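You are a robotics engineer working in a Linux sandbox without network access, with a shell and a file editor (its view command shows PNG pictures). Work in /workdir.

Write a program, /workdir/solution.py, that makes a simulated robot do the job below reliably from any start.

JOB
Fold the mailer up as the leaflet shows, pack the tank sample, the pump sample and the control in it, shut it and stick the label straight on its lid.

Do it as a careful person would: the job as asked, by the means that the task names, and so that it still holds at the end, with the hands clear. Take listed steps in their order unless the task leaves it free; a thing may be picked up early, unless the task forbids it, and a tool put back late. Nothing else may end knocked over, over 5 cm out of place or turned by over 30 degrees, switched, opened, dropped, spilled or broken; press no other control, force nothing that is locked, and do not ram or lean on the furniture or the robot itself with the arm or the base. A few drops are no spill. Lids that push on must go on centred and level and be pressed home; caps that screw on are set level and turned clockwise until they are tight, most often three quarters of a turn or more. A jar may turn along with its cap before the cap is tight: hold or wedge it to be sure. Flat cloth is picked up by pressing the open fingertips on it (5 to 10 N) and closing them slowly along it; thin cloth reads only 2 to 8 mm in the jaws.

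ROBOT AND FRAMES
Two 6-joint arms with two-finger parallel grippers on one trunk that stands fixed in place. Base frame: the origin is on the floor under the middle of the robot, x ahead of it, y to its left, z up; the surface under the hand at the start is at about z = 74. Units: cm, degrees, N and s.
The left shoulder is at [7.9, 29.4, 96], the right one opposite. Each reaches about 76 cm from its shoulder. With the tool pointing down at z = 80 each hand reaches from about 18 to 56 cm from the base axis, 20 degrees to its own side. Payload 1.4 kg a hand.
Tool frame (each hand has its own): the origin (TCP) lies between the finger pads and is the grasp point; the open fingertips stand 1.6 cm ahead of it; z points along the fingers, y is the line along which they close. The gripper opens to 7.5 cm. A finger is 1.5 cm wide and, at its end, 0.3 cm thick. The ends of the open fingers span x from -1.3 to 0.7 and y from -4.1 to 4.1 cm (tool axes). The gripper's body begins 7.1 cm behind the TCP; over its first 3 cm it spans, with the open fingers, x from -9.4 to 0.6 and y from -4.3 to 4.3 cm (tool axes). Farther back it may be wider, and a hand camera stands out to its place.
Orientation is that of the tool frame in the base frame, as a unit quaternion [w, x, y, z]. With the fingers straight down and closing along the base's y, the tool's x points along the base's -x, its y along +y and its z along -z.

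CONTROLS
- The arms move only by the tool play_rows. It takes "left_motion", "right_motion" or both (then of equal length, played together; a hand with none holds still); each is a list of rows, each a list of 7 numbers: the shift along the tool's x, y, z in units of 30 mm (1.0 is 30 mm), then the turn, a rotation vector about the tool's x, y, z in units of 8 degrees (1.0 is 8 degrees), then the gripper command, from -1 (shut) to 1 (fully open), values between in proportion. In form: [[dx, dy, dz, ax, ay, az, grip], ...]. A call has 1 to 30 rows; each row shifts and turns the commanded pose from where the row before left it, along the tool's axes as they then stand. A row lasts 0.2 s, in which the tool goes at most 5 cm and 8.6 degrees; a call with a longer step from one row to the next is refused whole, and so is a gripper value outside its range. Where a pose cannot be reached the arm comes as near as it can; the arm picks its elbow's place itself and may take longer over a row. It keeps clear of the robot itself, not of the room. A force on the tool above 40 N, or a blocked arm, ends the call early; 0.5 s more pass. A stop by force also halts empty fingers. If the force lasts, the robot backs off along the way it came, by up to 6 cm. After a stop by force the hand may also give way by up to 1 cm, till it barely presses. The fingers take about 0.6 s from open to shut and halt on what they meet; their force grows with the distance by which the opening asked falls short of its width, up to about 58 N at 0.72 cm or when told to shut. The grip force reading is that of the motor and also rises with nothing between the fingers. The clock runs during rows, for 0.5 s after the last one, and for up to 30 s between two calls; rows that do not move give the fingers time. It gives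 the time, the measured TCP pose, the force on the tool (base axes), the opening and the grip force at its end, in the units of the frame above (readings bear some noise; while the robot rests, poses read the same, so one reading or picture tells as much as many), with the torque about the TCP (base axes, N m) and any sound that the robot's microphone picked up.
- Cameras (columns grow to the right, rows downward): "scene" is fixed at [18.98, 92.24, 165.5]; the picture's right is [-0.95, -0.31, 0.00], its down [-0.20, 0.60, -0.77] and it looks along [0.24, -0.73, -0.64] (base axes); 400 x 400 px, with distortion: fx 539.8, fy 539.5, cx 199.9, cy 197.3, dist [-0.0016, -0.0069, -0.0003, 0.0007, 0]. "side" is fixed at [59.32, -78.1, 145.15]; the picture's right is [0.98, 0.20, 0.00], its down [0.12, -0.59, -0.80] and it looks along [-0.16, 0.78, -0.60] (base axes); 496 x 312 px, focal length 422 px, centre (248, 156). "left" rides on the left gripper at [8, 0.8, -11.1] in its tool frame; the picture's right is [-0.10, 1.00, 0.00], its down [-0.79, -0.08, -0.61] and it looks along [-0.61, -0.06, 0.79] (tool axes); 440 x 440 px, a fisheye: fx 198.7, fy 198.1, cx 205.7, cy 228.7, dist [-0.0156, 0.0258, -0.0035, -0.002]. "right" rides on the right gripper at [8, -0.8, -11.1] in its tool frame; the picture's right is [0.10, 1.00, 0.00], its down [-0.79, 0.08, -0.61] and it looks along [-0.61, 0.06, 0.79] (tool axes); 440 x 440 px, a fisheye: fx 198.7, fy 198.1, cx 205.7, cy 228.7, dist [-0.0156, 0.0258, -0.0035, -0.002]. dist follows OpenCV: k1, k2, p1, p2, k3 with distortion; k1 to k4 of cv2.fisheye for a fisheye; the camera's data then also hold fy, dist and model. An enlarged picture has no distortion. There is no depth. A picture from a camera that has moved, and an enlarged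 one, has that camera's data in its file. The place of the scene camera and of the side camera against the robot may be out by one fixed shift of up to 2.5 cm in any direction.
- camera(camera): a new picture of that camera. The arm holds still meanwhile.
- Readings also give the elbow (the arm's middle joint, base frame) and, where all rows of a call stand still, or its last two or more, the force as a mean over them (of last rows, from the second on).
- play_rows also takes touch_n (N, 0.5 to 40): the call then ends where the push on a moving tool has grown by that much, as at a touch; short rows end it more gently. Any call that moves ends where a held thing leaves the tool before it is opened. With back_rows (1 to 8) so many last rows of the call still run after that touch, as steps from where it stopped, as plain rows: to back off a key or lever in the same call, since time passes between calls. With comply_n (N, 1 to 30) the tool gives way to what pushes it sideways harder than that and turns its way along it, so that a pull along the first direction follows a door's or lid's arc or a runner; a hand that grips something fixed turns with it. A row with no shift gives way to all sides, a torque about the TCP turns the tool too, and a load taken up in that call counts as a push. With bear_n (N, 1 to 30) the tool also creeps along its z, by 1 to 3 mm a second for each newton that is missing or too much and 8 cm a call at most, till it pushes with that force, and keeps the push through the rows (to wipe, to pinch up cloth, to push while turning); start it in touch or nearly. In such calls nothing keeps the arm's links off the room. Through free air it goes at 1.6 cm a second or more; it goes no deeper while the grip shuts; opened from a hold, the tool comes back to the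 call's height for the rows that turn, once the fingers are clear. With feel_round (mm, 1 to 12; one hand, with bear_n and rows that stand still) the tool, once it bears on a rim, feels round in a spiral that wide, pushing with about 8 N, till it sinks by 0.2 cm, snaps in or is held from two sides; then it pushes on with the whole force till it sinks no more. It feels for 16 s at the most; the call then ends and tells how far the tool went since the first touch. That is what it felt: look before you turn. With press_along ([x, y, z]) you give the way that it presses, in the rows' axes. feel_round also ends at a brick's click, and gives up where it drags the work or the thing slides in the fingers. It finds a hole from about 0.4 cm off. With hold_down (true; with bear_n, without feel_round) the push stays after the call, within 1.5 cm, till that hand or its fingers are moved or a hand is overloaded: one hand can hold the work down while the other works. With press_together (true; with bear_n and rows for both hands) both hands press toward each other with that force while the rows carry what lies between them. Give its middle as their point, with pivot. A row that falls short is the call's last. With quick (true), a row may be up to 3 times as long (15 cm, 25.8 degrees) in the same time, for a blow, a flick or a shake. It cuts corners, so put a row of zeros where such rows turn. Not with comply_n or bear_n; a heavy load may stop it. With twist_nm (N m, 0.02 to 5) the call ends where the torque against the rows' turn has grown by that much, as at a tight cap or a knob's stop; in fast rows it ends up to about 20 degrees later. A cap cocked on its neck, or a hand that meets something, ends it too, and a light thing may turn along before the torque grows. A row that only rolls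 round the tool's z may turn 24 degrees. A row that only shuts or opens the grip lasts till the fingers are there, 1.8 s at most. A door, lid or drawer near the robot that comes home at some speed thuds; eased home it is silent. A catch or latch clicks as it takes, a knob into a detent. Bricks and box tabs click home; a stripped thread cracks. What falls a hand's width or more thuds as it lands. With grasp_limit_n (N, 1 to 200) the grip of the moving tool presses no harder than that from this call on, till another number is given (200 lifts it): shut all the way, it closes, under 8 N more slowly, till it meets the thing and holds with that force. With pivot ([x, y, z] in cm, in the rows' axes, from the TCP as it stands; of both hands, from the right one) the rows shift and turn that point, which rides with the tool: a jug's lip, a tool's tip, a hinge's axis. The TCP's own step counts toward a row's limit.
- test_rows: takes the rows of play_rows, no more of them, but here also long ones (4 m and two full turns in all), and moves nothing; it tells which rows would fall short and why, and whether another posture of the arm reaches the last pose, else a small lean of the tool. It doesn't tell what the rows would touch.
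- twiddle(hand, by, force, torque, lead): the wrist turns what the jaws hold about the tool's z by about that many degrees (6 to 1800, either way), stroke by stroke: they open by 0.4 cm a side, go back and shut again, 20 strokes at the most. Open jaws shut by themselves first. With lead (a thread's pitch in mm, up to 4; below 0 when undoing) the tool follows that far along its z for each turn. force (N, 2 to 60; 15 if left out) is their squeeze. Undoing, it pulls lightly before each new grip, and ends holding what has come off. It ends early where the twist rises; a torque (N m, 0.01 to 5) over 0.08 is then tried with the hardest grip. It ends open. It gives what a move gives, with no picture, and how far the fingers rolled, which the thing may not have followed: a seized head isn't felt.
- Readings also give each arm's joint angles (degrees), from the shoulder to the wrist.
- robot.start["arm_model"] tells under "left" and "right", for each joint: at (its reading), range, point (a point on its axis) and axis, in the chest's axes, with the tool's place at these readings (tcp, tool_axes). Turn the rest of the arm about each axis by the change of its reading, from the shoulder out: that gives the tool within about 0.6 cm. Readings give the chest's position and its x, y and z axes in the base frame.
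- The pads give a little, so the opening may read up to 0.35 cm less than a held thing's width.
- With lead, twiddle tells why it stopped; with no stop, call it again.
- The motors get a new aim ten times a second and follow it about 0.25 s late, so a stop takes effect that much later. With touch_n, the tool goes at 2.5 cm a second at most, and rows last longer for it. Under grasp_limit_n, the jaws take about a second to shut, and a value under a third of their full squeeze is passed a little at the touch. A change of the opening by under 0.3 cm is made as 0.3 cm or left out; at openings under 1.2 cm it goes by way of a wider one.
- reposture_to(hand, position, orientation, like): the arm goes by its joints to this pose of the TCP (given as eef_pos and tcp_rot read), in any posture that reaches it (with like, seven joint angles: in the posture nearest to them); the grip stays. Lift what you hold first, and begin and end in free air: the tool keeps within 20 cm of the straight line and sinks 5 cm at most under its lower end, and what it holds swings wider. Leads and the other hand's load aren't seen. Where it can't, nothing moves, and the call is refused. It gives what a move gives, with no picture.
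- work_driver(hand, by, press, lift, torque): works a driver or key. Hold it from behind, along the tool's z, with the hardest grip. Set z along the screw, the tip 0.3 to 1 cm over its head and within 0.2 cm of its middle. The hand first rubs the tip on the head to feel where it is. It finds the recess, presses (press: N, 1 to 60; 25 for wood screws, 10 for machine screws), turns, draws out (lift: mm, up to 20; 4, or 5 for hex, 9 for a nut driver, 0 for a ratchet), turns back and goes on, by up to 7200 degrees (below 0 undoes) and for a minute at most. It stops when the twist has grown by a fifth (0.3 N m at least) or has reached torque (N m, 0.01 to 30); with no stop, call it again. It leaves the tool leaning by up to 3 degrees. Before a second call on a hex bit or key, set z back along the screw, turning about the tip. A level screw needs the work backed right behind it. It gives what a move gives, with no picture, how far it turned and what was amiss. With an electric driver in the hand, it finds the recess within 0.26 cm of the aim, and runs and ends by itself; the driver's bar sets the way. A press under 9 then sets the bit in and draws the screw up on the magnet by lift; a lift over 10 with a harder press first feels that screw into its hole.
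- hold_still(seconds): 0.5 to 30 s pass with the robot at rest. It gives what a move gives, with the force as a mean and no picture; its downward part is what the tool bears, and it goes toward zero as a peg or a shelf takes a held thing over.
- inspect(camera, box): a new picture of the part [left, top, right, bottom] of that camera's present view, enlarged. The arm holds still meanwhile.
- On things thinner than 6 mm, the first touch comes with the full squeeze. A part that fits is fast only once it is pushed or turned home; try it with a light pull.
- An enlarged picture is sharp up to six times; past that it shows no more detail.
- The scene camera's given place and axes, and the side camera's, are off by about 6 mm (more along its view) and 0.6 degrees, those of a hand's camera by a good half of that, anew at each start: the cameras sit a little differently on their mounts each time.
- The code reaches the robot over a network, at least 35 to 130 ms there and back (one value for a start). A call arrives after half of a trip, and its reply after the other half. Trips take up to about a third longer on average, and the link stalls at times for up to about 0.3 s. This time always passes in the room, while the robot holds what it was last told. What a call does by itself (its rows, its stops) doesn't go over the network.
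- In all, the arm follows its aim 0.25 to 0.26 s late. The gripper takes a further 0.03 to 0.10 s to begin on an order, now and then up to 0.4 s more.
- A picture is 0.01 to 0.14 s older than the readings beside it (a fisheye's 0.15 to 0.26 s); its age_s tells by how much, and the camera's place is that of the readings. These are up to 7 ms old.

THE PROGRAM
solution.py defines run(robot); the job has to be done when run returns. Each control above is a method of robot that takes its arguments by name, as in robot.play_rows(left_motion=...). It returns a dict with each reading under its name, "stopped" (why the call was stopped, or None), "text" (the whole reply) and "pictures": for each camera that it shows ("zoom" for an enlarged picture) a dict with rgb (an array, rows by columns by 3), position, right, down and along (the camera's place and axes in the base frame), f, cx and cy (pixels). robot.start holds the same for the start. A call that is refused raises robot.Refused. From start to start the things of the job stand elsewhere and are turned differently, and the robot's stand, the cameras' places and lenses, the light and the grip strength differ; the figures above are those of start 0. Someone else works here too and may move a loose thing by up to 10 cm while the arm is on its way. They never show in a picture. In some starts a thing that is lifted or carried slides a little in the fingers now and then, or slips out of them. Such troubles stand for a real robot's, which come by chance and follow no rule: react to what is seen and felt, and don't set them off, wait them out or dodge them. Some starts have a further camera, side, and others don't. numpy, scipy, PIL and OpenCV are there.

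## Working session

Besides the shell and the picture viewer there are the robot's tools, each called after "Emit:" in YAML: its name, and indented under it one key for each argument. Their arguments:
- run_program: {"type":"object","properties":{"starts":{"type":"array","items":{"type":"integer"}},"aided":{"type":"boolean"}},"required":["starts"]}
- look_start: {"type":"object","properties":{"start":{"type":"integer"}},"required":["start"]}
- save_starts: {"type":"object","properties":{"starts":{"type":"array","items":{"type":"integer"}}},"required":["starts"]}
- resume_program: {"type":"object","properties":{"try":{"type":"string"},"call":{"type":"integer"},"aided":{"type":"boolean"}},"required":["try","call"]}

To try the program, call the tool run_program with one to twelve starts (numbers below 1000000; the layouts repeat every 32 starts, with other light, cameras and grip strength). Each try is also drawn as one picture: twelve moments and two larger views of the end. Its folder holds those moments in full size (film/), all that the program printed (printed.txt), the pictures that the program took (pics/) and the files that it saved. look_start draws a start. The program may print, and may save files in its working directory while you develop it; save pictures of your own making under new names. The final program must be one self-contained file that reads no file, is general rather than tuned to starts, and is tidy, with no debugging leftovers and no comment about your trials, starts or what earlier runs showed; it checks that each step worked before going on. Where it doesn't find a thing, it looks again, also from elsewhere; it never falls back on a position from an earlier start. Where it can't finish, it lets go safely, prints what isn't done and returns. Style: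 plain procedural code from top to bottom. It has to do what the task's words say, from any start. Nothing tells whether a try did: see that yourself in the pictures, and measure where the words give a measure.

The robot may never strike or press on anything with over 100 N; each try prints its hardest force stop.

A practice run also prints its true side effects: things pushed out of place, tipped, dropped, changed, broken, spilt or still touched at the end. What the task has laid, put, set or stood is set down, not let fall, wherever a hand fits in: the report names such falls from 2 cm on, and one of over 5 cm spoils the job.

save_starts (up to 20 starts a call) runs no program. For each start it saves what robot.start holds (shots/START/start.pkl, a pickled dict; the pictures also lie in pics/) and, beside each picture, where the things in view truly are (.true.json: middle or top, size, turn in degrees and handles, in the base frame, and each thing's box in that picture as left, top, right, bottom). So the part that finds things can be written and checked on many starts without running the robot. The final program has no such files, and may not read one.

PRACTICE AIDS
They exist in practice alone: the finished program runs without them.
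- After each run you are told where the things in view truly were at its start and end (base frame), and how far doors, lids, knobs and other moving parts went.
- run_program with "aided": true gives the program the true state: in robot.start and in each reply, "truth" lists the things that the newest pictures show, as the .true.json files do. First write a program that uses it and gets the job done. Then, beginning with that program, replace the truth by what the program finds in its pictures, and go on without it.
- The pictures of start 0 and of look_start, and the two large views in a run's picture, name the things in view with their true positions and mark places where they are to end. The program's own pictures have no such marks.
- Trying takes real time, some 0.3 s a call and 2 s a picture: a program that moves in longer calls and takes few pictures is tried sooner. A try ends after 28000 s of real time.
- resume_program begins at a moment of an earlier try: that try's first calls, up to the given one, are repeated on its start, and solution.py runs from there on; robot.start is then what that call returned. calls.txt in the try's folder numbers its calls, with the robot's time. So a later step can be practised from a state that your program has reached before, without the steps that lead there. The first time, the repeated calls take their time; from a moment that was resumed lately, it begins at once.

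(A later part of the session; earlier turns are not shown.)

```bash
cd /workdir; cat src/d_mailer.py src/d_room.py src/e_fold.py
```

```text
# ---------------------------------------------------------------- the mailer's panels

def both_sides(half):
    return half + [(-x, y) for x, y in half[::-1]]


# Each panel on the flat blank: what it hangs on, a point of its crease, the way outward from it, and its outline.
PANELS = {'base': (None, (0, 0), (0, 0), both_sides([(8.79, -5.15), (8.79, 5.15)])),
          'front': ('base', (0, -5.15), (0, -1), both_sides([(8.5, -10.87), (8.5, -5.15)])),
          'back': ('base', (0, 5.15), (0, 1), both_sides([(8.5, 5.15), (8.5, 10.95)])),
          'lid': ('back', (0, 10.95), (0, 1), both_sides([(7.7, 10.95), (7.7, 20.9)])),
          'tuck': ('lid', (0, 20.9), (0, 1), both_sides([(7.27, 20.9), (7.27, 23.7), (7.1, 24.55), (6.62, 25.28),
                                                         (5.9, 25.76), (5.07, 25.93)]))}
for side_name, s_ in (('right', 1), ('left', -1)):
    for name_, parent_, hinge_, outline_ in (
            ('front ear', 'front', (8.48, -8), [(8.48, -10.7), (10.67, -10.53), (13.2, -9.07), (13.2, -5.78), (8.48, -5.45)]),
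            ('back ear', 'back', (8.48, 8), [(8.48, 5.45), (13.2, 5.78), (13.2, 9.07), (10.67, 10.53), (8.48, 10.7)]),
            ('outer', 'base', (8.79, 0), [(8.79, -5.25), (14.6, -5.25), (14.6, 5.25), (8.79, 5.25)]),
            ('top', side_name + ' outer', (14.6, 0), [(14.6, -4.9), (15.24, -4.85), (15.24, 4.85), (14.6, 4.9)]),
            ('inner', side_name + ' top', (15.24, 0), [(15.24, -4.82), (20.88, -4.53), (20.88, 4.53), (15.24, 4.82)]),
            ('wing', 'lid', (7.64, 16), [(7.64, 11.2), (8.9, 11.45), (9.95, 12.1), (11.0, 13.1), (11.9, 14.25),
                                         (12.6, 15.35), (12.6, 18.41), (7.64, 20.25)])):
        PANELS[side_name + ' ' + name_] = (parent_, (s_ * hinge_[0], hinge_[1]), (s_, 0), [(s_ * x, y) for x, y in outline_][::s_])
ACROSS = {'right': 1, 'left': -1}
SPRING = 20


def panel_frame(name, folds=None, base=None):
    """Origin and axes that take a point of the flat blank (z from the card's middle) to where it is on a panel."""
    parent, hinge, outward, _ = PANELS[name]
    if parent is None:
        origin, axes = frame_of(K['pose']) if base is None else base
        return origin + axes[:, 2] * CARD / 2, axes
    origin, axes = panel_frame(parent, folds, base)
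    angle = folds[name] if folds and name in folds else K['folds'].get(name, 0.0)
    fold, hinge = spin((outward[1], -outward[0], 0), angle), vec(*hinge, 0)
    return origin + axes @ (hinge - fold @ hinge), axes @ fold


def panel_frames(pose, folds):
    """The frames of all panels at once."""
    origin, axes = frame_of(pose)
    frames = {'base': (origin + UP * CARD / 2, axes)}
    for name, (parent, hinge, outward, _) in list(PANELS.items())[1:]:
        (origin, axes), hinge = frames[parent], vec(*hinge, 0)
        fold = turn(vec(outward[1], -outward[0], 0) * np.radians(folds.get(name, 0.0)))
        frames[name] = origin + axes @ (hinge - fold @ hinge), axes @ fold
    return frames


def on_panel(name, x, y, z=0.0, folds=None, base=None):
    origin, axes = panel_frame(name, folds, base)
    return origin + axes @ vec(x, y, z)


def place(x, y, z):
    """A point given in the mailer's frame."""
    origin, axes = frame_of(K['pose'])
    return origin + axes @ vec(x, y, z)


def way(x, y, z):
    """A direction given in the mailer's frame."""
    return frame_of(K['pose'])[1] @ vec(x, y, z)


def tip_at(point, R, opening=SHUT, finger=0, depth=1.6):
    """The stop at which a fingertip (finger 1 or -1 by its side along the tool's y, 0 for the middle) is at a point."""
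    return point - R @ vec(0, finger * opening / 2, depth), R, opening


# ---------------------------------------------------------------- room to move

# A finger and the rest of the hand as balls (x, y, z, radius) in the tool frame.
FINGER_BALLS = np.array([(0, 0.1, 1.0, 0.7), (-0.5, 0.2, -0.2, 1.1), (-1.1, 0.3, -1.6, 1.7), (-0.6, 0.8, -3.6, 1.5),
                         (-3.2, 0.3, -3.7, 1.7), (-0.7, 1.3, -5.7, 1.7), (-3.5, 0.7, -5.9, 1.7), (-6, 0.4, -6, 1.5)])
HAND_BALLS = np.array([(x, y, -8.6, 2.2) for x in (-7.6, -4.4, -1.2) for y in (-2.8, 0, 2.8)]
                      + [(-4.4, 0, z, 3.5) for z in (-12.5, -15.5, -18.5)] + [(2, 0, -13.3, 1.3), (5, 0, -12.3, 1.3), (8, 0, -11.3, 2.2)])
# The robot keeps its hands off its trunk as if their fingers were open.
TRUNK = (vec(0, 0, TABLE), np.eye(3), vec(-20, -70, -20), vec(17, 70, 10))
PANEL_GRIDS = {name: np.array([(x, y, 0) for x in np.linspace(low[0], high[0], int((high[0] - low[0]) / 3.5) + 2)
                               for y in np.linspace(low[1], high[1], int((high[1] - low[1]) / 3.5) + 2)])
               for name, panel in PANELS.items() for low, high in [(np.min(panel[3], 0), np.max(panel[3], 0))]}
JAR_RADIUS, JAR_HEIGHT, FEEDER_HEIGHT = 1.8, 3.4, 7.5


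def hand_balls(p, R, opening):
    finger = FINGER_BALLS + (0, opening / 2, 0, 0)
    balls = np.vstack([finger, finger * (1, -1, 1, 1), HAND_BALLS])
    return np.column_stack([p + balls[:, :3] @ R.T, balls[:, 3]])


def arm_balls(hand, q, opening, first=2):
    """The hand and the arm's links from a joint on, as balls."""
    a, A, points, _ = forward(hand, q)
    links = np.vstack([np.linspace(points[j], points[j + 1], 7 if j < 3 else 3) for j in range(first, 5)])
    return np.vstack([hand_balls(*true_pose(hand, a, A, q), opening), np.column_stack([links, np.full(len(links), 4.3)])])


def jar_block(spot):
    return vec(*spot[:2], TABLE), np.eye(3), vec(-JAR_RADIUS, -JAR_RADIUS, 0), vec(JAR_RADIUS, JAR_RADIUS, JAR_HEIGHT)


def feeder_block():
    return (*frame_of(K['label']), vec(-6, -4, 0), vec(6, 10.3, FEEDER_HEIGHT))


def standing_things():
    """The feeder and the jars that stand on the table, as blocks: origin, axes, lowest and highest corner."""
    return [jar_block(spot) for spot in K['jars'].values()] + ([] if K['label'] is None else [feeder_block()])


def mailer_blocks():
    return [(*frame, vec(*np.min(PANELS[name][3], 0), -0.2), vec(*np.max(PANELS[name][3], 0), 0.2))
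            for name, frame in panel_frames(K['pose'], K['folds']).items()]


def mailer_balls(base=None, folds=None):
    """The mailer as small balls."""
    points = np.vstack([origin + PANEL_GRIDS[name] @ axes.T for name in PANELS for origin, axes in [panel_frame(name, folds, base)]])
    return np.column_stack([points, np.full(len(points), 0.2)])


def moved(balls, pose):
    """Balls that were laid out with the mailer at the origin, for the mailer at a pose."""
    return np.column_stack([balls[:, :3] @ spin(UP, pose[2]).T + (pose[0], pose[1], 0), balls[:, 3]])


def gap(balls, blocks):
    """The least distance from balls to blocks."""
    origin, axes, low, high = (np.array(part) for part in zip(*blocks))
    local = np.einsum('bnk,bkj->bnj', balls[None, :, :3] - origin[:, None], axes)
    beyond = np.maximum(np.maximum(low[:, None] - local, local - high[:, None]), 0)
    return (np.linalg.norm(beyond, axis=2) - balls[:, 3]).min()


def gap_between(balls, others):
    return (np.linalg.norm(balls[:, None, :3] - others[None, :, :3], axis=2) - balls[:, 3:] - others[:, 3]).min()


def travel(hand, stop, *further, hanging=0.0, **options):
    """Take a hand to a stop round whatever is in the way, and on through further stops. Something may hang from its tips."""
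    fell_behind(hand)
    blocks = standing_things() + mailer_blocks() + [TRUNK]
    other = arm_balls(OTHER[hand], reading(OTHER[hand])[2], width(OTHER[hand]))
    opening = K['opening'][hand]
    wide = max(opening, stop[2] or 0)

    def room(q):
        balls, (p, R, _, _) = arm_balls(hand, q, wide), forward(hand, q)
        if hanging:
            balls = np.vstack([balls, np.r_[p + R[:, 2] * hanging, hanging]])
        return min(gap(balls, blocks), (balls[:, 2] - balls[:, 3]).min() - TABLE, gap_between(balls, other) - 1.5,
                   gap(hand_balls(p, R, OPEN), [TRUNK]))

    def squeeze(postures):
        """By how much a way through postures comes too near to anything, but for what its ends force on it."""
        steps = np.vstack([np.linspace(a, b, int(np.abs(b - a).max() / 0.07) + 2) for a, b in zip(postures, postures[1:])])
        rooms, along = np.array([room(q) for q in steps]), np.r_[0, np.cumsum(np.abs(np.diff(steps, axis=0)).max(1))]
        wanted = np.minimum(np.minimum(rooms[0] + 5 * along, rooms[-1] + 5 * (along[-1] - along)), 3.0)
        return (wanted - rooms + 3 * np.maximum(np.minimum(wanted, 0.8) - rooms, 0)).max()

    (a, A), (b, B, _) = K['goal'][hand], stop
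    leave, enter = ([[]] + [[posture(hand, p + by, R)] for by in (-7 * R[:, 2], 7 * UP, 13 * UP - 4 * R[:, 2], vec(0, 13 * SIDE[hand], 3))]
                    for p, R in ((a, A), (b, B)))
    ways = sorted((first + last for first in leave for last in enter), key=len)
    ways += [first + [posture(hand, *parking(hand, 0)[:2])] + last for first in leave for last in enter]
    start, (end, miss), best = K['command'][hand][2], posture(hand, b, B), (np.inf, None)
    need(miss < 1.5, f'the {hand} hand cannot reach where it has to go')
    for vias in ways:
        if best[0] > 0.4 and all(miss < 0.5 for _, miss in vias):
            postures = [start] + [q for q, _ in vias] + [end]
            best = min(best, (squeeze(postures), postures), key=lambda way_: way_[0])
    if best[0] > 1.5:
        print('   squeeze', hand, round(best[0], 1))
    steps = [q for a, b in zip(best[1], best[1][1:]) for q in np.linspace(a, b, int(np.abs(b - a).max() / 0.13) + 2)[1:]]
    stops = [(*true_pose(hand, *forward(hand, q)[:2], q), opening if 2 * k < len(steps) else stop[2]) for k, q in enumerate(steps[:-1])]
    follow(hand, stops + [stop, *further], **{'speed': 4, **options})
    if fell_behind(hand):
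        follow(hand, [stop, *further][-1:], speed=2, rest=1)


# ---------------------------------------------------------------- holding the mailer

def leaning(hand, outward, forward=0.0, camera=(0, -1, 0)):
    """Tool axes with the hand leaning out to its own side and the fingers pointing toward the lid by so many degrees."""
    return tool(way(-ACROSS[hand] * tan(outward), tan(forward), -1), way(*camera))


def upright_tool(hand, outward, forward=0.0):
    """Tool axes with the jaws closing from front to back and the camera on the hand's own side."""
    return leaning(hand, outward, forward, (ACROSS[hand], 0, 0))


def side_tool(hand, lean, tilt=21.0, base=None):
    """Tool axes with the jaws closing across the mailer, the hand leaning out to its own side and toward the front."""
    axes = frame_of(K['pose'])[1] if base is None else base[1]
    return axes @ tool((-ACROSS[hand] * sin(lean) * cos(tilt), sin(tilt), -cos(lean) * cos(tilt)), (0, -1, 0))


def backed(stop, by, opening=None):
    """A stop drawn back along the fingers."""
    return stop[0] - by * stop[1][:, 2], stop[1], stop[2] if opening is None else opening


def aloft(pose, height, roll):
    """The base's frame when it is lifted and rolled left side up."""
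    origin, axes = frame_of(pose)
    return origin + height * UP, axes @ spin((0, 1, 0), roll)


def wall_grip(fold, base=None):
    """The stop at which the right hand holds the front wall from above."""
    origin, axes = panel_frame('front', {'front': fold}, base)
    return origin + axes @ vec(5, -8.75, 0), axes @ tool((-sin(20), cos(20), 0), (1, 0, 0)), 0


def back_grip(fold, base=None):
    """The stop at which the left hand has the back wall's corner between its fingers, from the side."""
    origin, axes = panel_frame('back', {'back': fold}, base)
    return origin + axes @ vec(-9, 10.55, 0), axes @ tool((cos(26), -sin(26), 0), (0, -1, 0)), 0


def side_grip(hand, base=None):
    """The stop at which a hand holds its finished side wall from above."""
    return tip_at(on_panel('base', 8.47 * ACROSS[hand], 0, 1.35, base=base), side_tool(hand, 0, 25, base), 0)


def note_grip(hand):
    """Keep where the holding hand is in the mailer's frame. Under a push the arm gives a little more than it reads."""
    (origin, axes), (p, R) = frame_of(K['pose']), where(hand)
    K['holder'], K['grip'] = hand, (axes.T @ (p - 0.06 * K['push'][hand][:3] - origin), axes.T @ R)


def carrying(base):
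    """The stop at which the holding hand has the mailer's base at a frame."""
    origin, axes = base
    return origin + axes @ K['grip'][0], axes @ K['grip'][1], 0


def take(hand, stop, opening, run_up):
    """Come in along the fingers and shut them on card."""
    travel(hand, backed(stop, run_up, opening))
    follow(hand, [backed(stop, 1, opening)], speed=2)
    settle(hand)
    follow(hand, [backed(stop, 0, opening), stop], rest=3)
    need(0.08 < width(hand) < 1.4, f'the {hand} hand did not shut on card')


def let_go(hand):
    shift(hand, 0, push=0)
    set_jaws(hand, np.clip(width(hand) + 1.2, 3, OPEN), grasp_limit_n=200)
    shift(hand, -8 * K['goal'][hand][1][:, 2])
    if K['holder'] == hand:
        K['holder'] = None


def hold_mailer(hand):
    """Let a hand hold the mailer down: by the side wall on its side if that is finished, else by the back wall."""
    if K['holder'] != hand:
        finished = K['folds'].get(hand + ' outer', 0) > 80
        refit(hand, back=3 if finished else 9)
        take(hand, side_grip(hand) if finished else back_grip(K['folds']['back']), 3.5, 7)
        if not finished:
            follow(hand, [back_grip(88)])
            K['folds']['back'] = 88
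        shift(hand, 0, push=-10 * UP)
        if K['holder']:
            let_go(OTHER[hand])
        note_grip(hand)


def check_hold(others=(), **doubts):
    refit(OTHER[K['holder']], others=others, **doubts)
    note_grip(K['holder'])


def slide(pose):
    """Slide the mailer to a pose by the wall that is held."""
    hand = K['holder']
    if np.linalg.norm((pose - K['pose']) / (1.5, 1.5, 5)) > 1:
        follow(hand, [carrying(aloft(K['pose'], 0.3, 0))], push=0)
        follow(hand, [carrying(aloft(each, 0.3, 0)) for each in route(pose)[0]], speed=2, turning=5, carrying=True)
        follow(hand, [carrying(frame_of(pose))], push=-10 * UP, rest=1)
        K['pose'] = pose
        check_hold()


def near_site(site, tolerance=1.0):
    return np.linalg.norm((K['pose'] - site) / (2.2, 3, 7)) < tolerance


def put_back(site):
    """Slide the open box back to a site if it has got away from there."""
    if not near_site(site):
        make_room(K['rooms']['lid'], mailer_balls(frame_of((K['pose'] + site) / 2)))
        hold_mailer('left')
        slide(site)
        let_go('left')
        refit('left', back=3)


# ---------------------------------------------------------------- front and back wall

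# Rows for which a crease is kept folded so that it takes its set, and the share of the angle that then stays.
DWELL, SET = 24, 0.585


def pry_stops(hand, start):
    """Stops at which the rear fingertip pins the base, and the front one comes down, takes the wall's edge and lifts it."""
    inset, side = min(2.0, 7.1 - 5.72 * cos(start)), ACROSS[hand]
    pin = place(3.5 * side, inset - 5.15, CARD)

    def stop(rock, opening):
        return tip_at(pin, tool(way(0, -sin(rock - 2.3), -cos(rock - 2.3)), way(side, 0, 0)), opening, -side)

    edges = [vec(inset + 5.72 * cos(fold), 5.72 * sin(fold)) for fold in np.linspace(start, start + (24 if start < 4 else 46), 7)]
    rocks = [np.degrees(np.arctan2(edge[1], edge[0]) - np.arctan2(edges[0][1], edges[0][0])) for edge in edges]
    return [stop(0, OPEN)] + [stop(rock, edge @ vec(cos(rock), sin(rock))) for rock, edge in zip(rocks, edges)]


def pry_front_wall(hand, force):
    """One fingertip pins the base, the other one takes the wall's edge and lifts it by rocking the hand."""
    start, rear = max(0, K['folds'].get('front', 0.0)), -ACROSS[hand]
    (p, R, _), *rocking = pry_stops(hand, start)
    travel(hand, (p + 5 * UP, R, OPEN), (p + 1.5 * UP, R, OPEN))
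    move(hand, p + 0.7 * UP, speed=0.4)
    settle(hand)
    K['contact'][hand] = vec(0, rear * (1.5 if start < 4 else 3.5), 1.6)
    follow(hand, [(p, R, OPEN)] * 2, speed=0.4, push=-16 * UP)
    follow(hand, [backed(rocking[0], 0, 0)], grasp_limit_n=12, rest=1)
    K['contact'][hand] = vec(0, rear * 3.3, 1.6)
    K['folds']['front'] = np.interp(start, (0, 5, 18, 26, 45), (6, 16, 30, 50, 62))
    follow(hand, [backed(stop, 0, 0) for stop in rocking[1:]], push=-force * UP, turning=4)
    p, R = where(hand)
    pin = p + R @ vec(0, rear * width(hand) / 2, 1.6)
    follow(hand, [tip_at(pin + 0.4 * UP, R, opening, rear) for opening in np.linspace(width(hand), OPEN, 4)[1:]]
           + [tip_at(pin + 9 * UP, rocking[0][1], OPEN, rear)], push=0, rest=1, grasp_limit_n=200)
    K['contact'][hand] = vec(0, 0, 1.6)


# The blank on its way from tipped up to set down: shift toward the lid, turn, height, roll, front wall, back wall.
TIPPED, NEARLY, DOWN = (-3, 31, 6.6, 26, 68, 0), (-1, 10, 2.6, 10, 75, 50), (0, 0, 0, 0, 75, 80)


def tipping(site, shift_, yaw, height, roll, front, back):
    """The base's frame, the folds and the stops of both hands at a moment of raising the walls."""
    base = aloft(beside(site, 0, shift_, yaw), height, roll)
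    return base, {'front': front, 'back': back}, {'right': wall_grip(front, base), 'left': back_grip(back, base)}


def tip_and_fork(site):
    """Tip the blank up by its front wall, take the back wall from the side and fold it well over. That hand keeps its hold."""
    fold = K['folds']['front'] + 8
    (p, R, _), up = wall_grip(fold), panel_frame('front', {'front': fold})[1] @ vec(0, -1, 0)
    travel('right', (p + 4.5 * up, R, 3.5))
    move('right', p + 0.5 * up, speed=1.5)
    settle('right')
    follow('right', [(p, R, 3.5), (p, R, 0)], rest=2)
    need(width('right') > 0.08, 'the right hand missed the front wall')
    stops = [tipping(site, *TIPPED[:2], height, roll, *TIPPED[4:])[2] for height, roll in ((0.5, 0), (2, 2), (4.3, 12), TIPPED[2:4])]
    K['way_down'] = [stop['right'] for stop in stops[::-1]]
    poses = route(beside(site, 0, *TIPPED[:2]))[0]
    follow('right', [wall_grip(TIPPED[4])] + [wall_grip(TIPPED[4], aloft(pose, 0.5, 0)) for pose in poses] + K['way_down'][-2::-1],
           speed=1.5, turning=4, rest=1, carrying=True)
    K['pose'] = poses[-1]
    need(width('right') > 0.08 and np.linalg.norm(lag('right')[:3]) < 1.3, 'the blank did not come along freely')
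    settle('right')
    shift('right', 0)
    fork = stops[-1]['left']
    p, R, _ = backed(fork, 8.5)
    travel('left', (p + 6 * UP, R, 5), (p, R, 5))
    follow('left', [backed(fork, 0, 5)], speed=2)
    set_jaws('left', 0, rest=3)
    need(0.08 < width('left') < 0.7, 'the left hand missed the back wall')
    stops = [tipping(site, *moment)[2] for moment in lerp(TIPPED, NEARLY, 4) + lerp(NEARLY, DOWN, 3)]
    play({hand: [stop[hand] for stop in stops] for hand in HANDS}, speed=2, turning=6, rest=1)
    K.update(pose=site, way_down=[])
    p, R, _ = backed(stops[-1]['right'], 6)
    follow('right', [backed(stops[-1]['right'], 0, 3)] * 2 + [(p, R, 3), (p + way(14, 0, 5), R, 3)])
    follow('left', [back_grip(fold) for fold in (95, 115, 130)], push=5 * way(0, -0.5, -1), turning=6, rest=DWELL)
    follow('left', [back_grip(fold) for fold in (115, 100, 88)], push=-8 * UP, turning=6)
    K['folds'].update(front=K['folds']['front'] + 3, back=88)
    note_grip('left')


# Points on the lower part of a finger, from its pad outward, in the tool frame.
FINGER_END = np.array([(x, y, 1.6 - up) for up in np.arange(0, 4.1, 0.25) for x, y in (
    (0.65, 0), (-0.55 - 0.86 * up, 0), (0.65, 0.2 + 0.186 * up + 0.24 * max(up - 2.85, 0)), (-0.55 - 0.86 * up, 0.2 + 0.07 * up))])


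def touching(name, x, y, R, folds, fingers=(1, -1)):
    """Where the fingertips are when the given fingers, with their tips over a point of a panel, just touch its outside."""
    origin, axes = panel_frame(name, folds)
    tip = origin + axes @ vec(x, y, 0)
    points = (tip + np.vstack([FINGER_END * (1, f, 1) - (0, 0, 1.6) for f in fingers]) @ R.T - origin) @ axes
    outline = np.float32(PANELS[name][3])
    depth = max(z for u, v, z in points if cv2.pointPolygonTest(outline, (u, v), False) >= 0)
    return tip - (depth + CARD / 2) * axes[:, 2]


def sweep(hand, name, stop_at, fold, end, most, rest=0):
    """Push a flap round its crease, no faster than the soft arm follows, while the holding hand takes up the push."""
    other, outward = OTHER[hand], PANELS[name][2]
    crease = panel_frame(name)[1] @ vec(outward[1], -outward[0], 0)
    for _ in range(int((end - fold) / 10) + 4):
        behind = 15 * lag(hand)[:3] @ panel_frame(name, {name: fold})[1][:, 2]
        if fold == end and behind < 5:
            break
        ahead = min(np.clip(24 - behind, 5, 18), end - fold)
        fold = min(fold + ahead + 1e-6, end)
        stop, push = stop_at(fold), needed_push(hand, most * np.interp(fold, (70, 110), (0.4, 1)))
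        push[:3] = spin(crease, ahead) @ push[:3]
        level, arm = push[:3] * (1, 1, 0), (stop[0] - K['goal'][other][0]) / 100
        brace = np.r_[K['push'][other][2] * UP - 0.5 * level, -0.5 * cross(arm, level)[2] * UP]
        play({hand: [stop], other: [(*K['goal'][other], None)]}, push={hand: push, other: brace}, speed=0.8)
    if rest:
        shift(hand, 0, rest=rest)
    K['folds'][name] = SET * end


def ease_off(hand, stops, speed=1.0):
    """Let a flap come back slowly along stops."""
    other = OTHER[hand]
    play({hand: stops, other: [(*K['goal'][other], None)] * len(stops)}, push={hand: 0, other: K['push'][other][2] * UP}, speed=speed)


def front_wall_stop(fold):
    R = upright_tool('right', 15, np.interp(fold, (90, 150), (24, 12)))
    return tip_at(touching('front', 2, -10, R, {'front': fold}), R)


def crease_front_wall(force):
    """Press the front wall down toward the base with the shut fingers, so that it will stand upright by itself."""
    start = K['folds']['front'] - 15
    travel('right', backed(front_wall_stop(start), 5), front_wall_stop(start), speed=3)
    sweep('right', 'front', front_wall_stop, start, 158, force, DWELL)
    ease_off('right', [front_wall_stop(fold) for fold in (140, 120, 100, 90, 80, 70)])
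    follow('right', [backed(front_wall_stop(70), 7)], rest=1)


# ---------------------------------------------------------------- ears and side walls

def back_ear_stop(hand, fold):
    name, R = hand + ' back ear', side_tool(hand, 45, np.interp(fold, (30, 140), (6, 39)))
    return tip_at(touching(name, ACROSS[hand] * 12.1, 7.4, R, {name: fold, 'back': 88}), R)


def front_ear_stop(hand, fold, backing):
    """The rear finger is low on the ear, so that the wall stays up. Past 50 degrees the other one goes in front of the wall."""
    name, R = hand + ' front ear', upright_tool(hand, np.interp(fold, (0, 30, 90, 140), (36, 45, 45, 31)), np.interp(fold, (50, 100), (20, 0)))
    rear = 1 if R[:, 1] @ way(0, 1, 0) > 0 else -1
    tip = touching(name, ACROSS[hand] * np.interp(fold, (20, 80, 140), (12.4, 11.2, 11.7)), -6.8, R, {name: fold, 'front': 87}, (rear,))
    return tip_at(tip, R, max(SHUT, (tip - place(0, -backing, 0)) @ way(0, 1, 0) * np.interp(fold, (75, 100), (0, 1))), rear)


def fold_back_ear(hand):
    """Sweep the ear round with the shut fingers till it lies near its wall, and hold it there a moment."""
    start = K['folds'].get(hand + ' back ear', 0) - 25
    stop = back_ear_stop(hand, start)
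    travel(hand, backed(stop, 5), stop, speed=3)
    sweep(hand, hand + ' back ear', lambda fold: back_ear_stop(hand, fold), start, 148, 8, DWELL)
    ease_off(hand, [back_ear_stop(hand, fold) for fold in (135, 115, 95, 78, 62)])
    follow(hand, [backed(back_ear_stop(hand, 62), 7)], rest=1)


def ear_grip(fold, opening):
    """The stop at which the right hand has its front ear between the fingers, from above."""
    origin, axes = panel_frame('right front ear', {'right front ear': fold, 'front': 86})
    return tip_at(origin + axes @ vec(11.8, -8.1, 0), axes @ tool((0, 1, 0), (1, 0, 0)), opening)


def break_front_ear():
    """A crease is stiff till it has been folded once, too stiff for the loose wall to stand a push. So take the ear and bend it."""
    start = K['folds'].get('right front ear', 0)
    take('right', ear_grip(start, 0), 3.5, 5)
    follow('right', [ear_grip(fold, 0) for fold in np.linspace(start, 50, 5)[1:]], turning=6, rest=6)
    follow('right', [ear_grip(38, 0), ear_grip(26, 0), ear_grip(26, 3), ear_grip(26, 3), backed(ear_grip(26, 3), 5)], speed=2)
    K['folds']['right front ear'] = 26


def fold_front_ear(hand):
    """Sweep the ear round with one finger and pinch it toward its wall, which that stands upright."""
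    if hand == 'right' and K['folds'].get('right front ear', 0) < 20:
        break_front_ear()
    start, inward = min(K['folds'].get(hand + ' front ear', 0) - 35, 20), way(-ACROSS[hand], 0, 0)
    stop = front_ear_stop(hand, start, 7)
    travel(hand, backed(stop, 5), stop, speed=3)
    follow(hand, [front_ear_stop(hand, fold, 7) for fold in np.linspace(start, 50, 5)[1:]], speed=1, push=inward + way(0, 0.5, 0))
    follow(hand, [front_ear_stop(hand, fold, 7) for fold in (62, 75, 88, 100)], speed=1, push=2 * inward, rest=1)
    follow(hand, [front_ear_stop(hand, *step) for step in lerp((100, 7), (146, 5.2), 4)], speed=0.7, rest=DWELL, push=1.5 * inward)
    follow(hand, [front_ear_stop(hand, *step) for step in lerp((146, 5.2), (110, 5.2), 2) + lerp((110, 5.2), (100, 7), 3)], speed=0.4, push=0)
    p, R, wide = front_ear_stop(hand, 100, 7)
    away = backed((p - 2 * inward, R, wide), 8)
    follow(hand, [(p - 2 * inward, R, wide), away, (away[0] - 3 * inward + way(0, 6, 0), R, wide)], rest=1)
    K['folds'][hand + ' front ear'] = SET * 146


def lifted(hand, part):
    """The base's frame when it is so far on the way up, with the hand's side higher."""
    return aloft(K['pose'], 10 * part, -10 * part * ACROSS[hand])


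def side_stop(hand, lift, outer, over, a, b, lean=None, opening=None, spare=0.0):
    """The stop at which the fingertips lie on the inner and the outer side wall, a and b from the strip between them."""
    side, base = ACROSS[hand], lifted(hand, lift)
    folds = {hand + ' outer': outer, hand + ' top': over / 2, hand + ' inner': over / 2}
    upper = on_panel(hand + ' inner', side * (15.24 + a), 0, -CARD / 2 - spare, folds, base)
    chord = (upper - on_panel(hand + ' outer', side * (14.6 - b), 0, -CARD / 2, folds, base)) @ base[1]
    lean = np.degrees(np.arctan2(chord[2], -side * chord[0])) if lean is None else lean
    R = side_tool(hand, lean, np.interp(over, (20, 110), (21, 33)), base)
    finger = 1 if R[:, 1] @ base[1] @ vec(-side * cos(lean), 0, sin(lean)) > 0 else -1
    return tip_at(upper, R, np.linalg.norm(chord) if opening is None else opening, finger)


# Moments of raising a side wall, as values for side_stop.
OUTSIDE, UNDER, TOUCH = (1, 0, 0, 8, 0, 60, 5, 5.0), (1, 0, 0, 3.6, 0, 60, 5, 4.8), (0.6, 10, 6, 3.8, 0, 58, 5, 0.2)
HALF, LEVEL = (0.25, 42, 12, 4, 0, 55, 5, 0.2), (0, 65, 12, 4, 0, 53, 5, 0.2)


def raise_side(hand):
    """Lift the mailer, get the upper finger under the side's flat strip and set the mailer down, so that the strip folds up."""
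    other = OTHER[hand]
    p, R, _ = side_stop(hand, *OUTSIDE)
    travel(hand, (p + 3 * UP, R, 5))
    K['way_down'] = [carrying(frame_of(K['pose']))]
    follow(other, [carrying(aloft(K['pose'], 1.5, 0)), carrying(lifted(hand, 1))], push=0, turning=3, speed=1.5, rest=1, carrying=True)
    follow(hand, [(p, R, 5), side_stop(hand, *UNDER)], speed=2)
    steps = lerp(UNDER, TOUCH, 2) + lerp(TOUCH, HALF, 3) + lerp(HALF, LEVEL, 2)
    play({hand: [side_stop(hand, *step) for step in steps], other: [carrying(lifted(hand, step[0])) for step in steps]}, speed=1.2)
    shift(other, 0, push=-10 * UP)
    K['way_down'] = []
    K['folds'].update({hand + ' outer': 65, hand + ' top': 6, hand + ' inner': 6})


def rolling_stop(hand, outer, over):
    return side_stop(hand, 0, outer, over, 4, 0, np.interp(over, (10, 50, 90), (55, 52, 45)), np.interp(over, (10, 25), (5, 5.4)), 0.15)


def roll_over(hand):
    """Stand the side wall up and turn its inner half over with the upper finger, whose pad presses the strip between them flat."""
    side, outer, over = ACROSS[hand], K['folds'][hand + ' outer'], max(10, K['folds'][hand + ' top'] + K['folds'][hand + ' inner'])
    follow(hand, [rolling_stop(hand, *step) for step in lerp((outer, over), (88, min(over, 90)), 2)], speed=1.2, push=2 * way(-side, 0, 0))
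    overs = [each for each in (23, 37, 50, 50, 63, 77) if each > over] + [90, 90]
    follow(hand, [rolling_stop(hand, 90, each) for each in overs], speed=1, push=[4 * way(-side * cos(each), 0, -sin(each)) for each in overs])
    edge = side_stop(hand, 0, 90, 115, 1.8, 4)
    follow(hand, [side_stop(hand, 0, 90, 100, 3, 2.5), edge, edge], speed=1, turning=4, push=[-4 * UP, -4 * UP, -17 * UP], rest=12)
    overs = (122, 130, 138, 146, 155, 155, 163, 171)
    follow(hand, [edge] + [side_stop(hand, 0, 90, each, 4, 3.8) for each in overs] + [wall_squeeze(hand, -7)], speed=1, turning=4,
           push=[-4 * UP] + [-(3 + 3 * sin(each)) * UP for each in (*overs, 180)], rest=1)
    K['folds'].update({hand + ' ' + part: 90 for part in ('outer', 'top', 'inner', 'front ear', 'back ear')})


def wall_squeeze(hand, lean, opening=1.1):
    """The stop at which the fingers are astride the double wall."""
    return side_stop(hand, 0, 90, 180, 4, 3.8, lean, opening)


def seat_tab(hand):
    """Squeeze the double wall and roll the hand inward, which draws the inner half down with its tab into the slot."""
    set_jaws(hand, 0, grasp_limit_n=30, rest=4)
    if hand == 'left':
        let_go('right')
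        park('right')
    follow(hand, [wall_squeeze(hand, lean, 0) for lean in (-12, -22, -22, -22, -12)], push=-10 * UP, turning=3)
    follow(hand, [wall_squeeze(hand, -4, 0)], push=0, turning=3)
    let_go(hand)
```

```bash
cd /workdir; cat src/i_plan.py src/z_run.py
```

```text
# ---------------------------------------------------------------- where to work

def work(stops, card):
    """What a stage needs: the stops of the hands, and as balls the mailer, it with the hands, and the open hands."""
    return dict(stops=stops, card=card, balls=np.vstack([card] + [hand_balls(*stop) for _, stop in stops]),
                bulk=np.vstack([hand_balls(p, R, OPEN) for _, (p, R, _) in stops]))


def stage_needs():
    """The work of prying with either hand and of each later stage, laid out with the mailer at the origin."""
    kept = K['pose'], K['folds']
    K['pose'], K['folds'] = np.zeros(3), {}
    prying = {hand: work([(hand, pry_stops(hand, 0)[0]), (hand, pry_stops(hand, 25)[-1]), ('right', wall_grip(58, frame_of((0, 2, 0)))),
                          ('right', wall_grip(68))], np.vstack([mailer_balls(), mailer_balls(frame_of((0, 3, 0)))])) for hand in ('right', 'left')}
    moments = [tipping(K['pose'], *moment) for moment in ((*TIPPED[:2], 0.5, 0, *TIPPED[4:]), TIPPED, NEARLY, DOWN)]
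    needs = {'walls': work([('right', moments[0][2]['right']), ('left', backed(moments[1][2]['left'], 8.5, 5)), ('left', back_grip(130))]
                           + [pair for _, _, stops in moments[1:] for pair in stops.items()],
                           np.vstack([mailer_balls(base, folds) for base, folds, _ in moments]))}
    K['folds'] = {'front': 87, 'back': 88}
    for hand in ('right', 'left'):
        stops = [back_ear_stop(hand, fold) for fold in (-25, 30, 148)] + [front_ear_stop(hand, fold, 7) for fold in (-35, 0, 30, 65, 100)]
        stops += [backed(stops[0], 3), backed(stops[3], 3)] + [ear_grip(0, 3.5), ear_grip(50, 0)] * (hand == 'right')
        stops += [side_stop(hand, *moment) for moment in (OUTSIDE, LEVEL, (0, 90, 90, 4, 0, 45, 5.4), (0, 90, 180, 4, 3.8))]
        holding = ([('right', backed(front_wall_stop(40), 3)), ('left', back_grip(88, lifted(hand, 1)))]
                   + [('left', backed(back_grip(88), by, 3)) for by in (0, 4, 8)]
                   if hand == 'right' else [('right', side_grip('right', base)) for base in (None, lifted(hand, 1))])
        needs[hand] = work([(hand, stop) for stop in stops] + holding, mailer_balls())
        K['folds'].update({hand + ' ' + part: 90 for part in ('outer', 'top', 'inner', 'front ear', 'back ear')})
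    needs['lid'] = work([(hand, stop) for hand in HANDS for stop in lid_grips(hand, 4.5)[::3]]
                        + [('right', stop) for stop in (wing_stop('right', -25), wing_stop('right', 155), tuck_grip('right', 60, 0),
                                                        ridge_stop('right', 30, 0), ridge_stop('right', 70, 130))]
                        + [('left', stop) for stop in (wing_pinch('left', -25), wing_pinch('left', 174, 30), behind_stops('left')[-1])],
                        mailer_balls())
    K['pose'], K['folds'] = kept
    return prying, needs


def merit_of(work_, site, enough=-np.inf):
    """How well (up to 10) some work is within reach and clear of feeder and trunk, with the mailer at a site."""
    merit = min(10, 5 * gap(moved(work_['balls'], site), [feeder_block()]) + 2, 4 * gap(moved(work_['bulk'], site), [TRUNK]) + 4)
    origin, axes = frame_of(site)
    for hand, (p, R, _) in work_['stops']:
        if merit > enough:
            merit = min(merit, slack(hand, origin + axes @ (p - TABLE * UP), axes @ R))
    return merit


def way_clear(card, start, goal):
    """How far the mailer stays from the feeder on the straight way between two poses."""
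    poses = np.linspace(start, start + (*(goal - start)[:2], wrap(goal[2] - start[2])), 5)
    return gap(np.vstack([moved(card, pose) for pose in poses]), [feeder_block()])


def best_site(works, liked, neighbour=None):
    """The site of most merit for any of some works: near a liked one, well on the table and with a free way to a neighbouring pose."""
    card, sites, best = works[0]['card'], [], (-np.inf, None)
    for site in np.mgrid[max(33, K['near'] + 6):47:1.5, -8:21:2.0, -110:-59:5.0].reshape(3, -1).T:
        cost = max(0, moved(card, site)[:, 0].max() - K['far']) + (0 if neighbour is None else 4 * max(0, 1.5 - way_clear(card, site, neighbour)))
        sites += [(np.linalg.norm((site - liked) * (0.4, 0.25, 0.08)) + cost, site, work_) for work_ in works]
    for cost, site, work_ in sorted(sites, key=lambda option: option[0] - merit_of(option[2], option[1], np.inf)):
        best = max(best, (merit_of(work_, site, best[0] + cost) - cost, site), key=lambda option: option[0])
    return best[1]


def plan_sites():
    """Choose where each stage is done, and note the room that it takes."""
    prying, needs = stage_needs()
    sites = {'walls': best_site([needs['walls']], (40.5, 0, -90))}
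    sites['pry'] = best_site(list(prying.values()), beside(sites['walls'], 0, -4, 5), beside(sites['walls'], 0, *TIPPED[:2]))
    for stage, before, liked in (('right', 'walls', (40.5, 0, -90)), ('left', 'right', (40.5, -2, -90)), ('lid', 'left', (40.5, 0, -90))):
        sites[stage] = best_site([needs[stage]], liked, sites[before])
    rooms = {'pry': moved(prying['right']['balls'], sites['pry'])}
    for stage, before in zip(needs, ['pry', *needs]):
        rooms[stage] = np.vstack([moved(needs[stage]['balls'], sites[stage]), moved(needs[stage]['card'], (sites[stage] + sites[before]) / 2)])
    K.update(sites=sites, rooms=rooms, prying=prying)


def best_prying(pose):
    """The merit of prying the front wall up at a pose, and the hand to do it."""
    return max((merit_of(work_, pose), hand) for hand, work_ in K['prying'].items())


def lies_well(strokes):
    """Whether the blank's front wall can be pried up where it lies. Less will do after each stroke that was to mend that."""
    off, begun = K['pose'] - K['sites']['pry'], K['folds'].get('front', 0) > 3
    near = np.linalg.norm(vec(*off[:2], wrap(off[2])) / (3.5, 6, 20)) < (2.2 if begun else 1) and K['pose'][0] > K['near'] + 5 - begun
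    return near and best_prying(K['pose'])[0] > min(best_prying(K['sites']['pry'])[0] - 3, 6) - 4 * begun - strokes


def make_room(*rooms):
    clear_jars(np.vstack(rooms), np.vstack([K['rooms'][stage] for stage in ('walls', 'right', 'left')]))


def route(goal):
    """Poses by which the mailer gets to a goal, clear of the feeder and well on the table, and the room that this takes."""
    start, card = K['pose'], mailer_balls(frame_of(np.zeros(3)))
    jars, short, best = [jar_block(spot) for spot in K['jars'].values()], wrap(goal[2] - K['pose'][2]), (np.inf,)
    for turning in (short, short - 360 * np.sign(short)) if abs(short) > 130 else (short,):
        t = np.linspace(0, 1, 5 + int(abs(turning) / 12))[1:, None]
        for bow in np.mgrid[-12:13:4.0, -12:21:4.0].reshape(2, -1).T:
            poses = start + t * np.r_[goal[:2] - start[:2], turning] + np.sin(np.pi * t) * np.r_[bow, 0]
            balls = np.vstack([moved(card, pose) for pose in poses])
            cost = (4 * max(0, 2 - gap(balls, [feeder_block(), TRUNK])) + max(0, balls[:, 0].max() - K['far']) + 0.08 * np.linalg.norm(bow)
                    + 2 * max(0, K['near'] + 5 - (poses[:, 0] - 5 * np.maximum(0, sin(poses[:, 2]))).min()) + 0.5 * max(0, balls[:, 1].max() - 34) + 0.01 * abs(turning)
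                    + 0.7 * sum(gap(balls, [jar]) < 0.8 for jar in jars))
            best = min(best, (cost, poses, balls), key=lambda option: option[0])
    return best[1:]


# Points of the blank to drag it by, well inside because the fingertips creep over the card.
DRAG_POINTS = [(x, 0) for x in (-11.5, -5.5, 5.5, 11.5)] + [(x, y) for x in (-3.5, 3.5) for y in (-2.5, 8, 13, 16.5)]


def drag_stop(hand, pose, point):
    """The stop at which the shut fingertips stand on a point of the blank, pointing away from the shoulder."""
    origin, axes = frame_of(pose)
    tip = origin + axes @ vec(*point, CARD + 0.2)
    out = (tip - K['arm'][hand]['point'][0]) * (1, 1, 0)
    return tip_at(tip, tool(unit(out) * np.interp(np.linalg.norm(out), (25, 60), (0.1, 0.75)) - UP, -out))


def drag_postures(hand, poses, point):
    """The arm as balls while it follows a point of the blank along poses, as far as it can."""
    arms = []
    for pose in poses:
        stop = drag_stop(hand, pose, point)
        if (stop[0] + 1.6 * stop[1][:, 2])[0] < K['near'] + 2 or slack(hand, *stop[:2]) < 8:
            break
        if gap(hand_balls(*stop), standing_things()) < 1 or gap(hand_balls(*stop[:2], OPEN), [TRUNK]) < 1:
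            break
        arms.append(arm_balls(hand, posture(hand, *stop[:2])[0], SHUT))
    return arms


def drag_blank(poses):
    """Press a fingertip of each hand on the blank and drag it along poses, as far as they can follow."""
    poses, best = [K['pose'], *poses[:7]], (0, 0, None)
    arms = {hand: {point: drag_postures(hand, poses, point) for point in DRAG_POINTS} for hand in HANDS}
    for left, right in ((left, right) for left in DRAG_POINTS for right in DRAG_POINTS):
        span, gaps = np.linalg.norm(np.subtract(left, right)), [gap_between(*pair) for pair in zip(arms['left'][left], arms['right'][right])]
        count = next((k for k, room in enumerate(gaps) if room < 3), len(gaps))
        if span > 14 and count > 1:
            best = max(best, (count + 0.02 * min(gaps[:count] + [10]) - 0.01 * abs(span - 23), count, (left, right)))
    need(best[1], 'the blank lies out of reach')
    stops = {hand: [drag_stop(hand, pose, point) for pose in poses[:best[1]]] for hand, point in zip(HANDS, best[2])}
    park('right')
    for hand in HANDS:
        travel(hand, (stops[hand][0][0] + 4 * UP, *stops[hand][0][1:]))
    refit()
    if np.linalg.norm((K['pose'] - poses[0]) / (1, 1, 4)) < 1:
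        play({hand: stops[hand][:1] for hand in HANDS}, speed=0.8)
        play({hand: stops[hand][:1] for hand in HANDS}, push={hand: -7 * UP for hand in HANDS})
        steps = {hand: np.diff([p for p, _, _ in stops[hand]], axis=0) for hand in HANDS}
        drags = {hand: [step / (np.linalg.norm(step) + 0.4 / len(steps[hand])) for step in steps[hand]] for hand in HANDS}
        K['pose'] = np.r_[poses[best[1] - 1][:2], wrap(poses[best[1] - 1][2])]
        play({hand: stops[hand][1:] for hand in HANDS}, speed=2.5, rest=2,
             push={hand: [6.5 * drag - 7 * UP for drag in drags[hand]] for hand in HANDS})
        play({hand: [(stops[hand][-1][0] + height * UP, *stops[hand][-1][1:]) for height in (0.5, 10)] for hand in HANDS},
             push={hand: 0 for hand in HANDS}, rest=1)


# ---------------------------------------------------------------- the job, step by step

def find_things():
    """Find the jars and the label, and choose where to work."""
    views = fixed_views() + [overview(hand) for hand in HANDS]
    K['label'] = find_label(views)
    need(K['label'] is not None, 'the label is not in view')
    card, edge = mailer_balls()[:, 0], table_edge(views)
    K['near'] = card.min() if edge is None else edge
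    K['far'] = max(card.max() + 1, K['near'] + 38, 62)
    K['bare'] = bare_table(views)
    for name in JARS:
        spot = find_jar(views, name)
        if spot is None:
            search_jar(name)
        else:
            K['jars'][name] = spot
    plan_sites()


def lift_front_wall():
    """Bring the blank to where it is worked on, and pry its front wall up."""
    force, strokes, hand = 23, 0, 'right'
    for _ in range(22):
        refit(hand, front=14 if K['folds'].get('front', 0) > 1 else 0.1)
        if K['folds']['front'] > 45:
            return
        if lies_well(strokes):
            hand = best_prying(K['pose'])[1]
            make_room(moved(K['prying'][hand]['balls'], K['pose']))
            park(OTHER[hand])
            if not attempt(pry_front_wall, hand, force):
                force = max(force - 3, 17)
        else:
            poses, room = route(K['sites']['pry'])
            make_room(K['rooms']['pry'], room)
            strokes += near_site(K['sites']['pry'], 2.5)
            attempt(drag_blank, poses)
    raise Trouble('the front wall does not come up')


def raise_back_wall():
    make_room(route(beside(K['sites']['walls'], 0, *TIPPED[:2]))[1], *(K['rooms'][stage] for stage in ('walls', 'right', 'left')))
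    park('left')
    refit('right', front=6, back=3)
    tip_and_fork(K['sites']['walls'])
    check_hold(front=6, lid=4)


def stand_front_wall():
    hold_mailer('left')
    slide(K['sites']['right'])
    for force in (19, 24):
        crease_front_wall(force)
        check_hold(front=8, left_front_ear=4, right_front_ear=4)
        if K['folds']['front'] > 83:
            return
    need(K['folds']['front'] > 78, 'the front wall does not stay up')


def fold_ears(hand):
    hold_mailer(OTHER[hand])
    slide(K['sites'][hand])
    for name, fold in ((hand + ' back ear', fold_back_ear), (hand + ' front ear', fold_front_ear)):
        if K['folds'].get(name, 0) < 45:
            fold(hand)
            check_hold([{name: angle} for angle in (-5, 10, 25, 40)])
        need(K['folds'][name] >= 45, f'the {name} does not stay folded')


def fold_side(hand):
    """Roll a side wall over its ears till it clicks. After a failure it is taken up from whatever state it has sprung back to."""
    parts = [hand + ' ' + part for part in ('outer', 'top', 'inner')]
    if not K['again']:
        K['clicks'] = 0
    elif K['clicks']:
        K['folds'].update(dict.fromkeys(parts, 90))
        return
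    else:
        states = [dict(zip(parts, angles)) for angles in ((0, 0, 0), (20, 3, 3), (38, 4, 4), (52, 5, 5), (52, 35, 15), (50, 40, 68))]
        K['folds'].update(min(states, key=lambda state: sum(abs(state[part] - SET * K['folds'].get(part, 0)) for part in parts)))
        refit(hand, others=states, back=9, front=7, **{parts[0]: 5, parts[1]: 5, parts[2]: 6})
    outer = K['folds'].get(parts[0], 0)
    hold_mailer(OTHER[hand])
    slide(K['sites'][hand])
    if outer > 28:
        stop = rolling_stop(hand, outer, K['folds'][parts[1]] + K['folds'][parts[2]])
        travel(hand, backed(stop, 6), backed(stop, 1), speed=3)
    else:
        raise_side(hand)
    roll_over(hand)
    seat_tab(hand)
    need(K['clicks'], f'the {hand} side wall did not click home')


def fold_right_ears():
    fold_ears('right')


def fold_right_side():
    fold_side('right')


def fold_left_ears():
    fold_ears('left')


def fold_left_side():
    fold_side('left')


def pack_jars():
    K['folds'].update(front=90, back=90)
    for _ in range(6):
        refit('left', back=3)
        put_back(K['sites']['lid'])
        name = next((name for name in JARS if name not in K['packed']), None)
        if name is None:
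            return
        if name not in K['jars']:
            search_jar(name)
        pack_jar(name)
    raise Trouble('the jars do not stay in the mailer')


def fold_right_wing():
    refit('left', back=3, lid=4)
    put_back(K['sites']['lid'])
    hold_lid('left')
    crease_wing('right')
    leave_lid('left')


def lid_is_shut():
    """Look whether the lid is shut, or how far it has sprung back."""
    states = [{'lid': lid, 'tuck': 76, 'left wing': 95} for lid in (17, 30, 42, 54, 66)]
    states += [{'lid': lid, 'tuck': tuck, 'left wing': wing} for lid in (0, 17) for tuck, wing in ((0, 0), (0, 95), (33, 95)) if K['again']]
    refit('left', others=states, lid=5)
    return K['folds']['lid'] > 84


def shut_lid():
    if K['again'] and lid_is_shut():
        return
    if K['folds'].get('tuck', 0) < 50:
        refit('right', back=2, lid=4)
        put_back(K['sites']['lid'])
        hold_lid('right')
        take_wing('left')
        break_tuck('right')
        refit('right', tuck=8)
        tilt_lid('left')
        refit('right', lid=4, tuck=6)
        take_ridge('right')
        free_wing('left')
    else:
        put_back(K['sites']['lid'])
        refit('right', lid=4, tuck=6)
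        take_ridge('right')
        shift('left', 0, push=0)
    refit('left', lid=5)
    stand_behind('left')
    tuck_in('right')
    need(lid_is_shut(), 'the lid does not stay shut')


def stick_label():
    if not K['again'] or label_on_lid() is None:
        park('left')
        lay_label(peel_label())
    else:
        travel('left', dab_stop(0, 0, 3))
    press_label()
    off = label_on_lid()
    need(off is not None, 'the label is not on the lid')
    print(f'The label is {np.linalg.norm(off[:2]):.1f} cm from its place and turned by {abs(off[2]):.0f} degrees.')


def back_off():
    """Set down what is held, let go and draw both hands back."""
    for hand in HANDS:
        K['contact'][hand] = vec(0, 0, 1.6)
    carrier = 'left' if K['load'] in JARS else K['holder'] or 'right'
    for hand in (OTHER[carrier], carrier):
        try:
            if hand == carrier and K['way_down'] and width(hand) > 0.1:
                follow(hand, K['way_down'], speed=1.5, push=0)
                if K['load'] in JARS and K['way_down'][-1][0][2] < TABLE + JAR_GRIP + 0.1:
                    K['jars'][K['load']] = where(hand)[0][:2]
            if not parked(hand):
                let_go(hand)
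                park(hand)
        except Trouble:
            resume_from_reading(hand)
    K.update(way_down=[], load=None, holder=None)


def attempt(action, *arguments):
    """Do something, and back off if it fails. Returns whether it worked."""
    try:
        action(*arguments)
        return True
    except Trouble as trouble:
        print(f"{action.__name__.replace('_', ' ')}: {trouble}")
        back_off()
        return False


STEPS = (calibrate_on_blank, find_things, lift_front_wall, raise_back_wall, stand_front_wall, fold_right_ears, fold_right_side,
         fold_left_ears, fold_left_side, pack_jars, fold_right_wing, shut_lid, stick_label)


def run(robot):
    begin(robot)
    for k, step in enumerate(STEPS):
        for count in range(4):
            K['again'] = count > 0
            if attempt(step):
                break
        else:
            print('Not done:', ', '.join(step.__name__.replace('_', ' ') for step in STEPS[k:]))
            return
    park(*HANDS)
```

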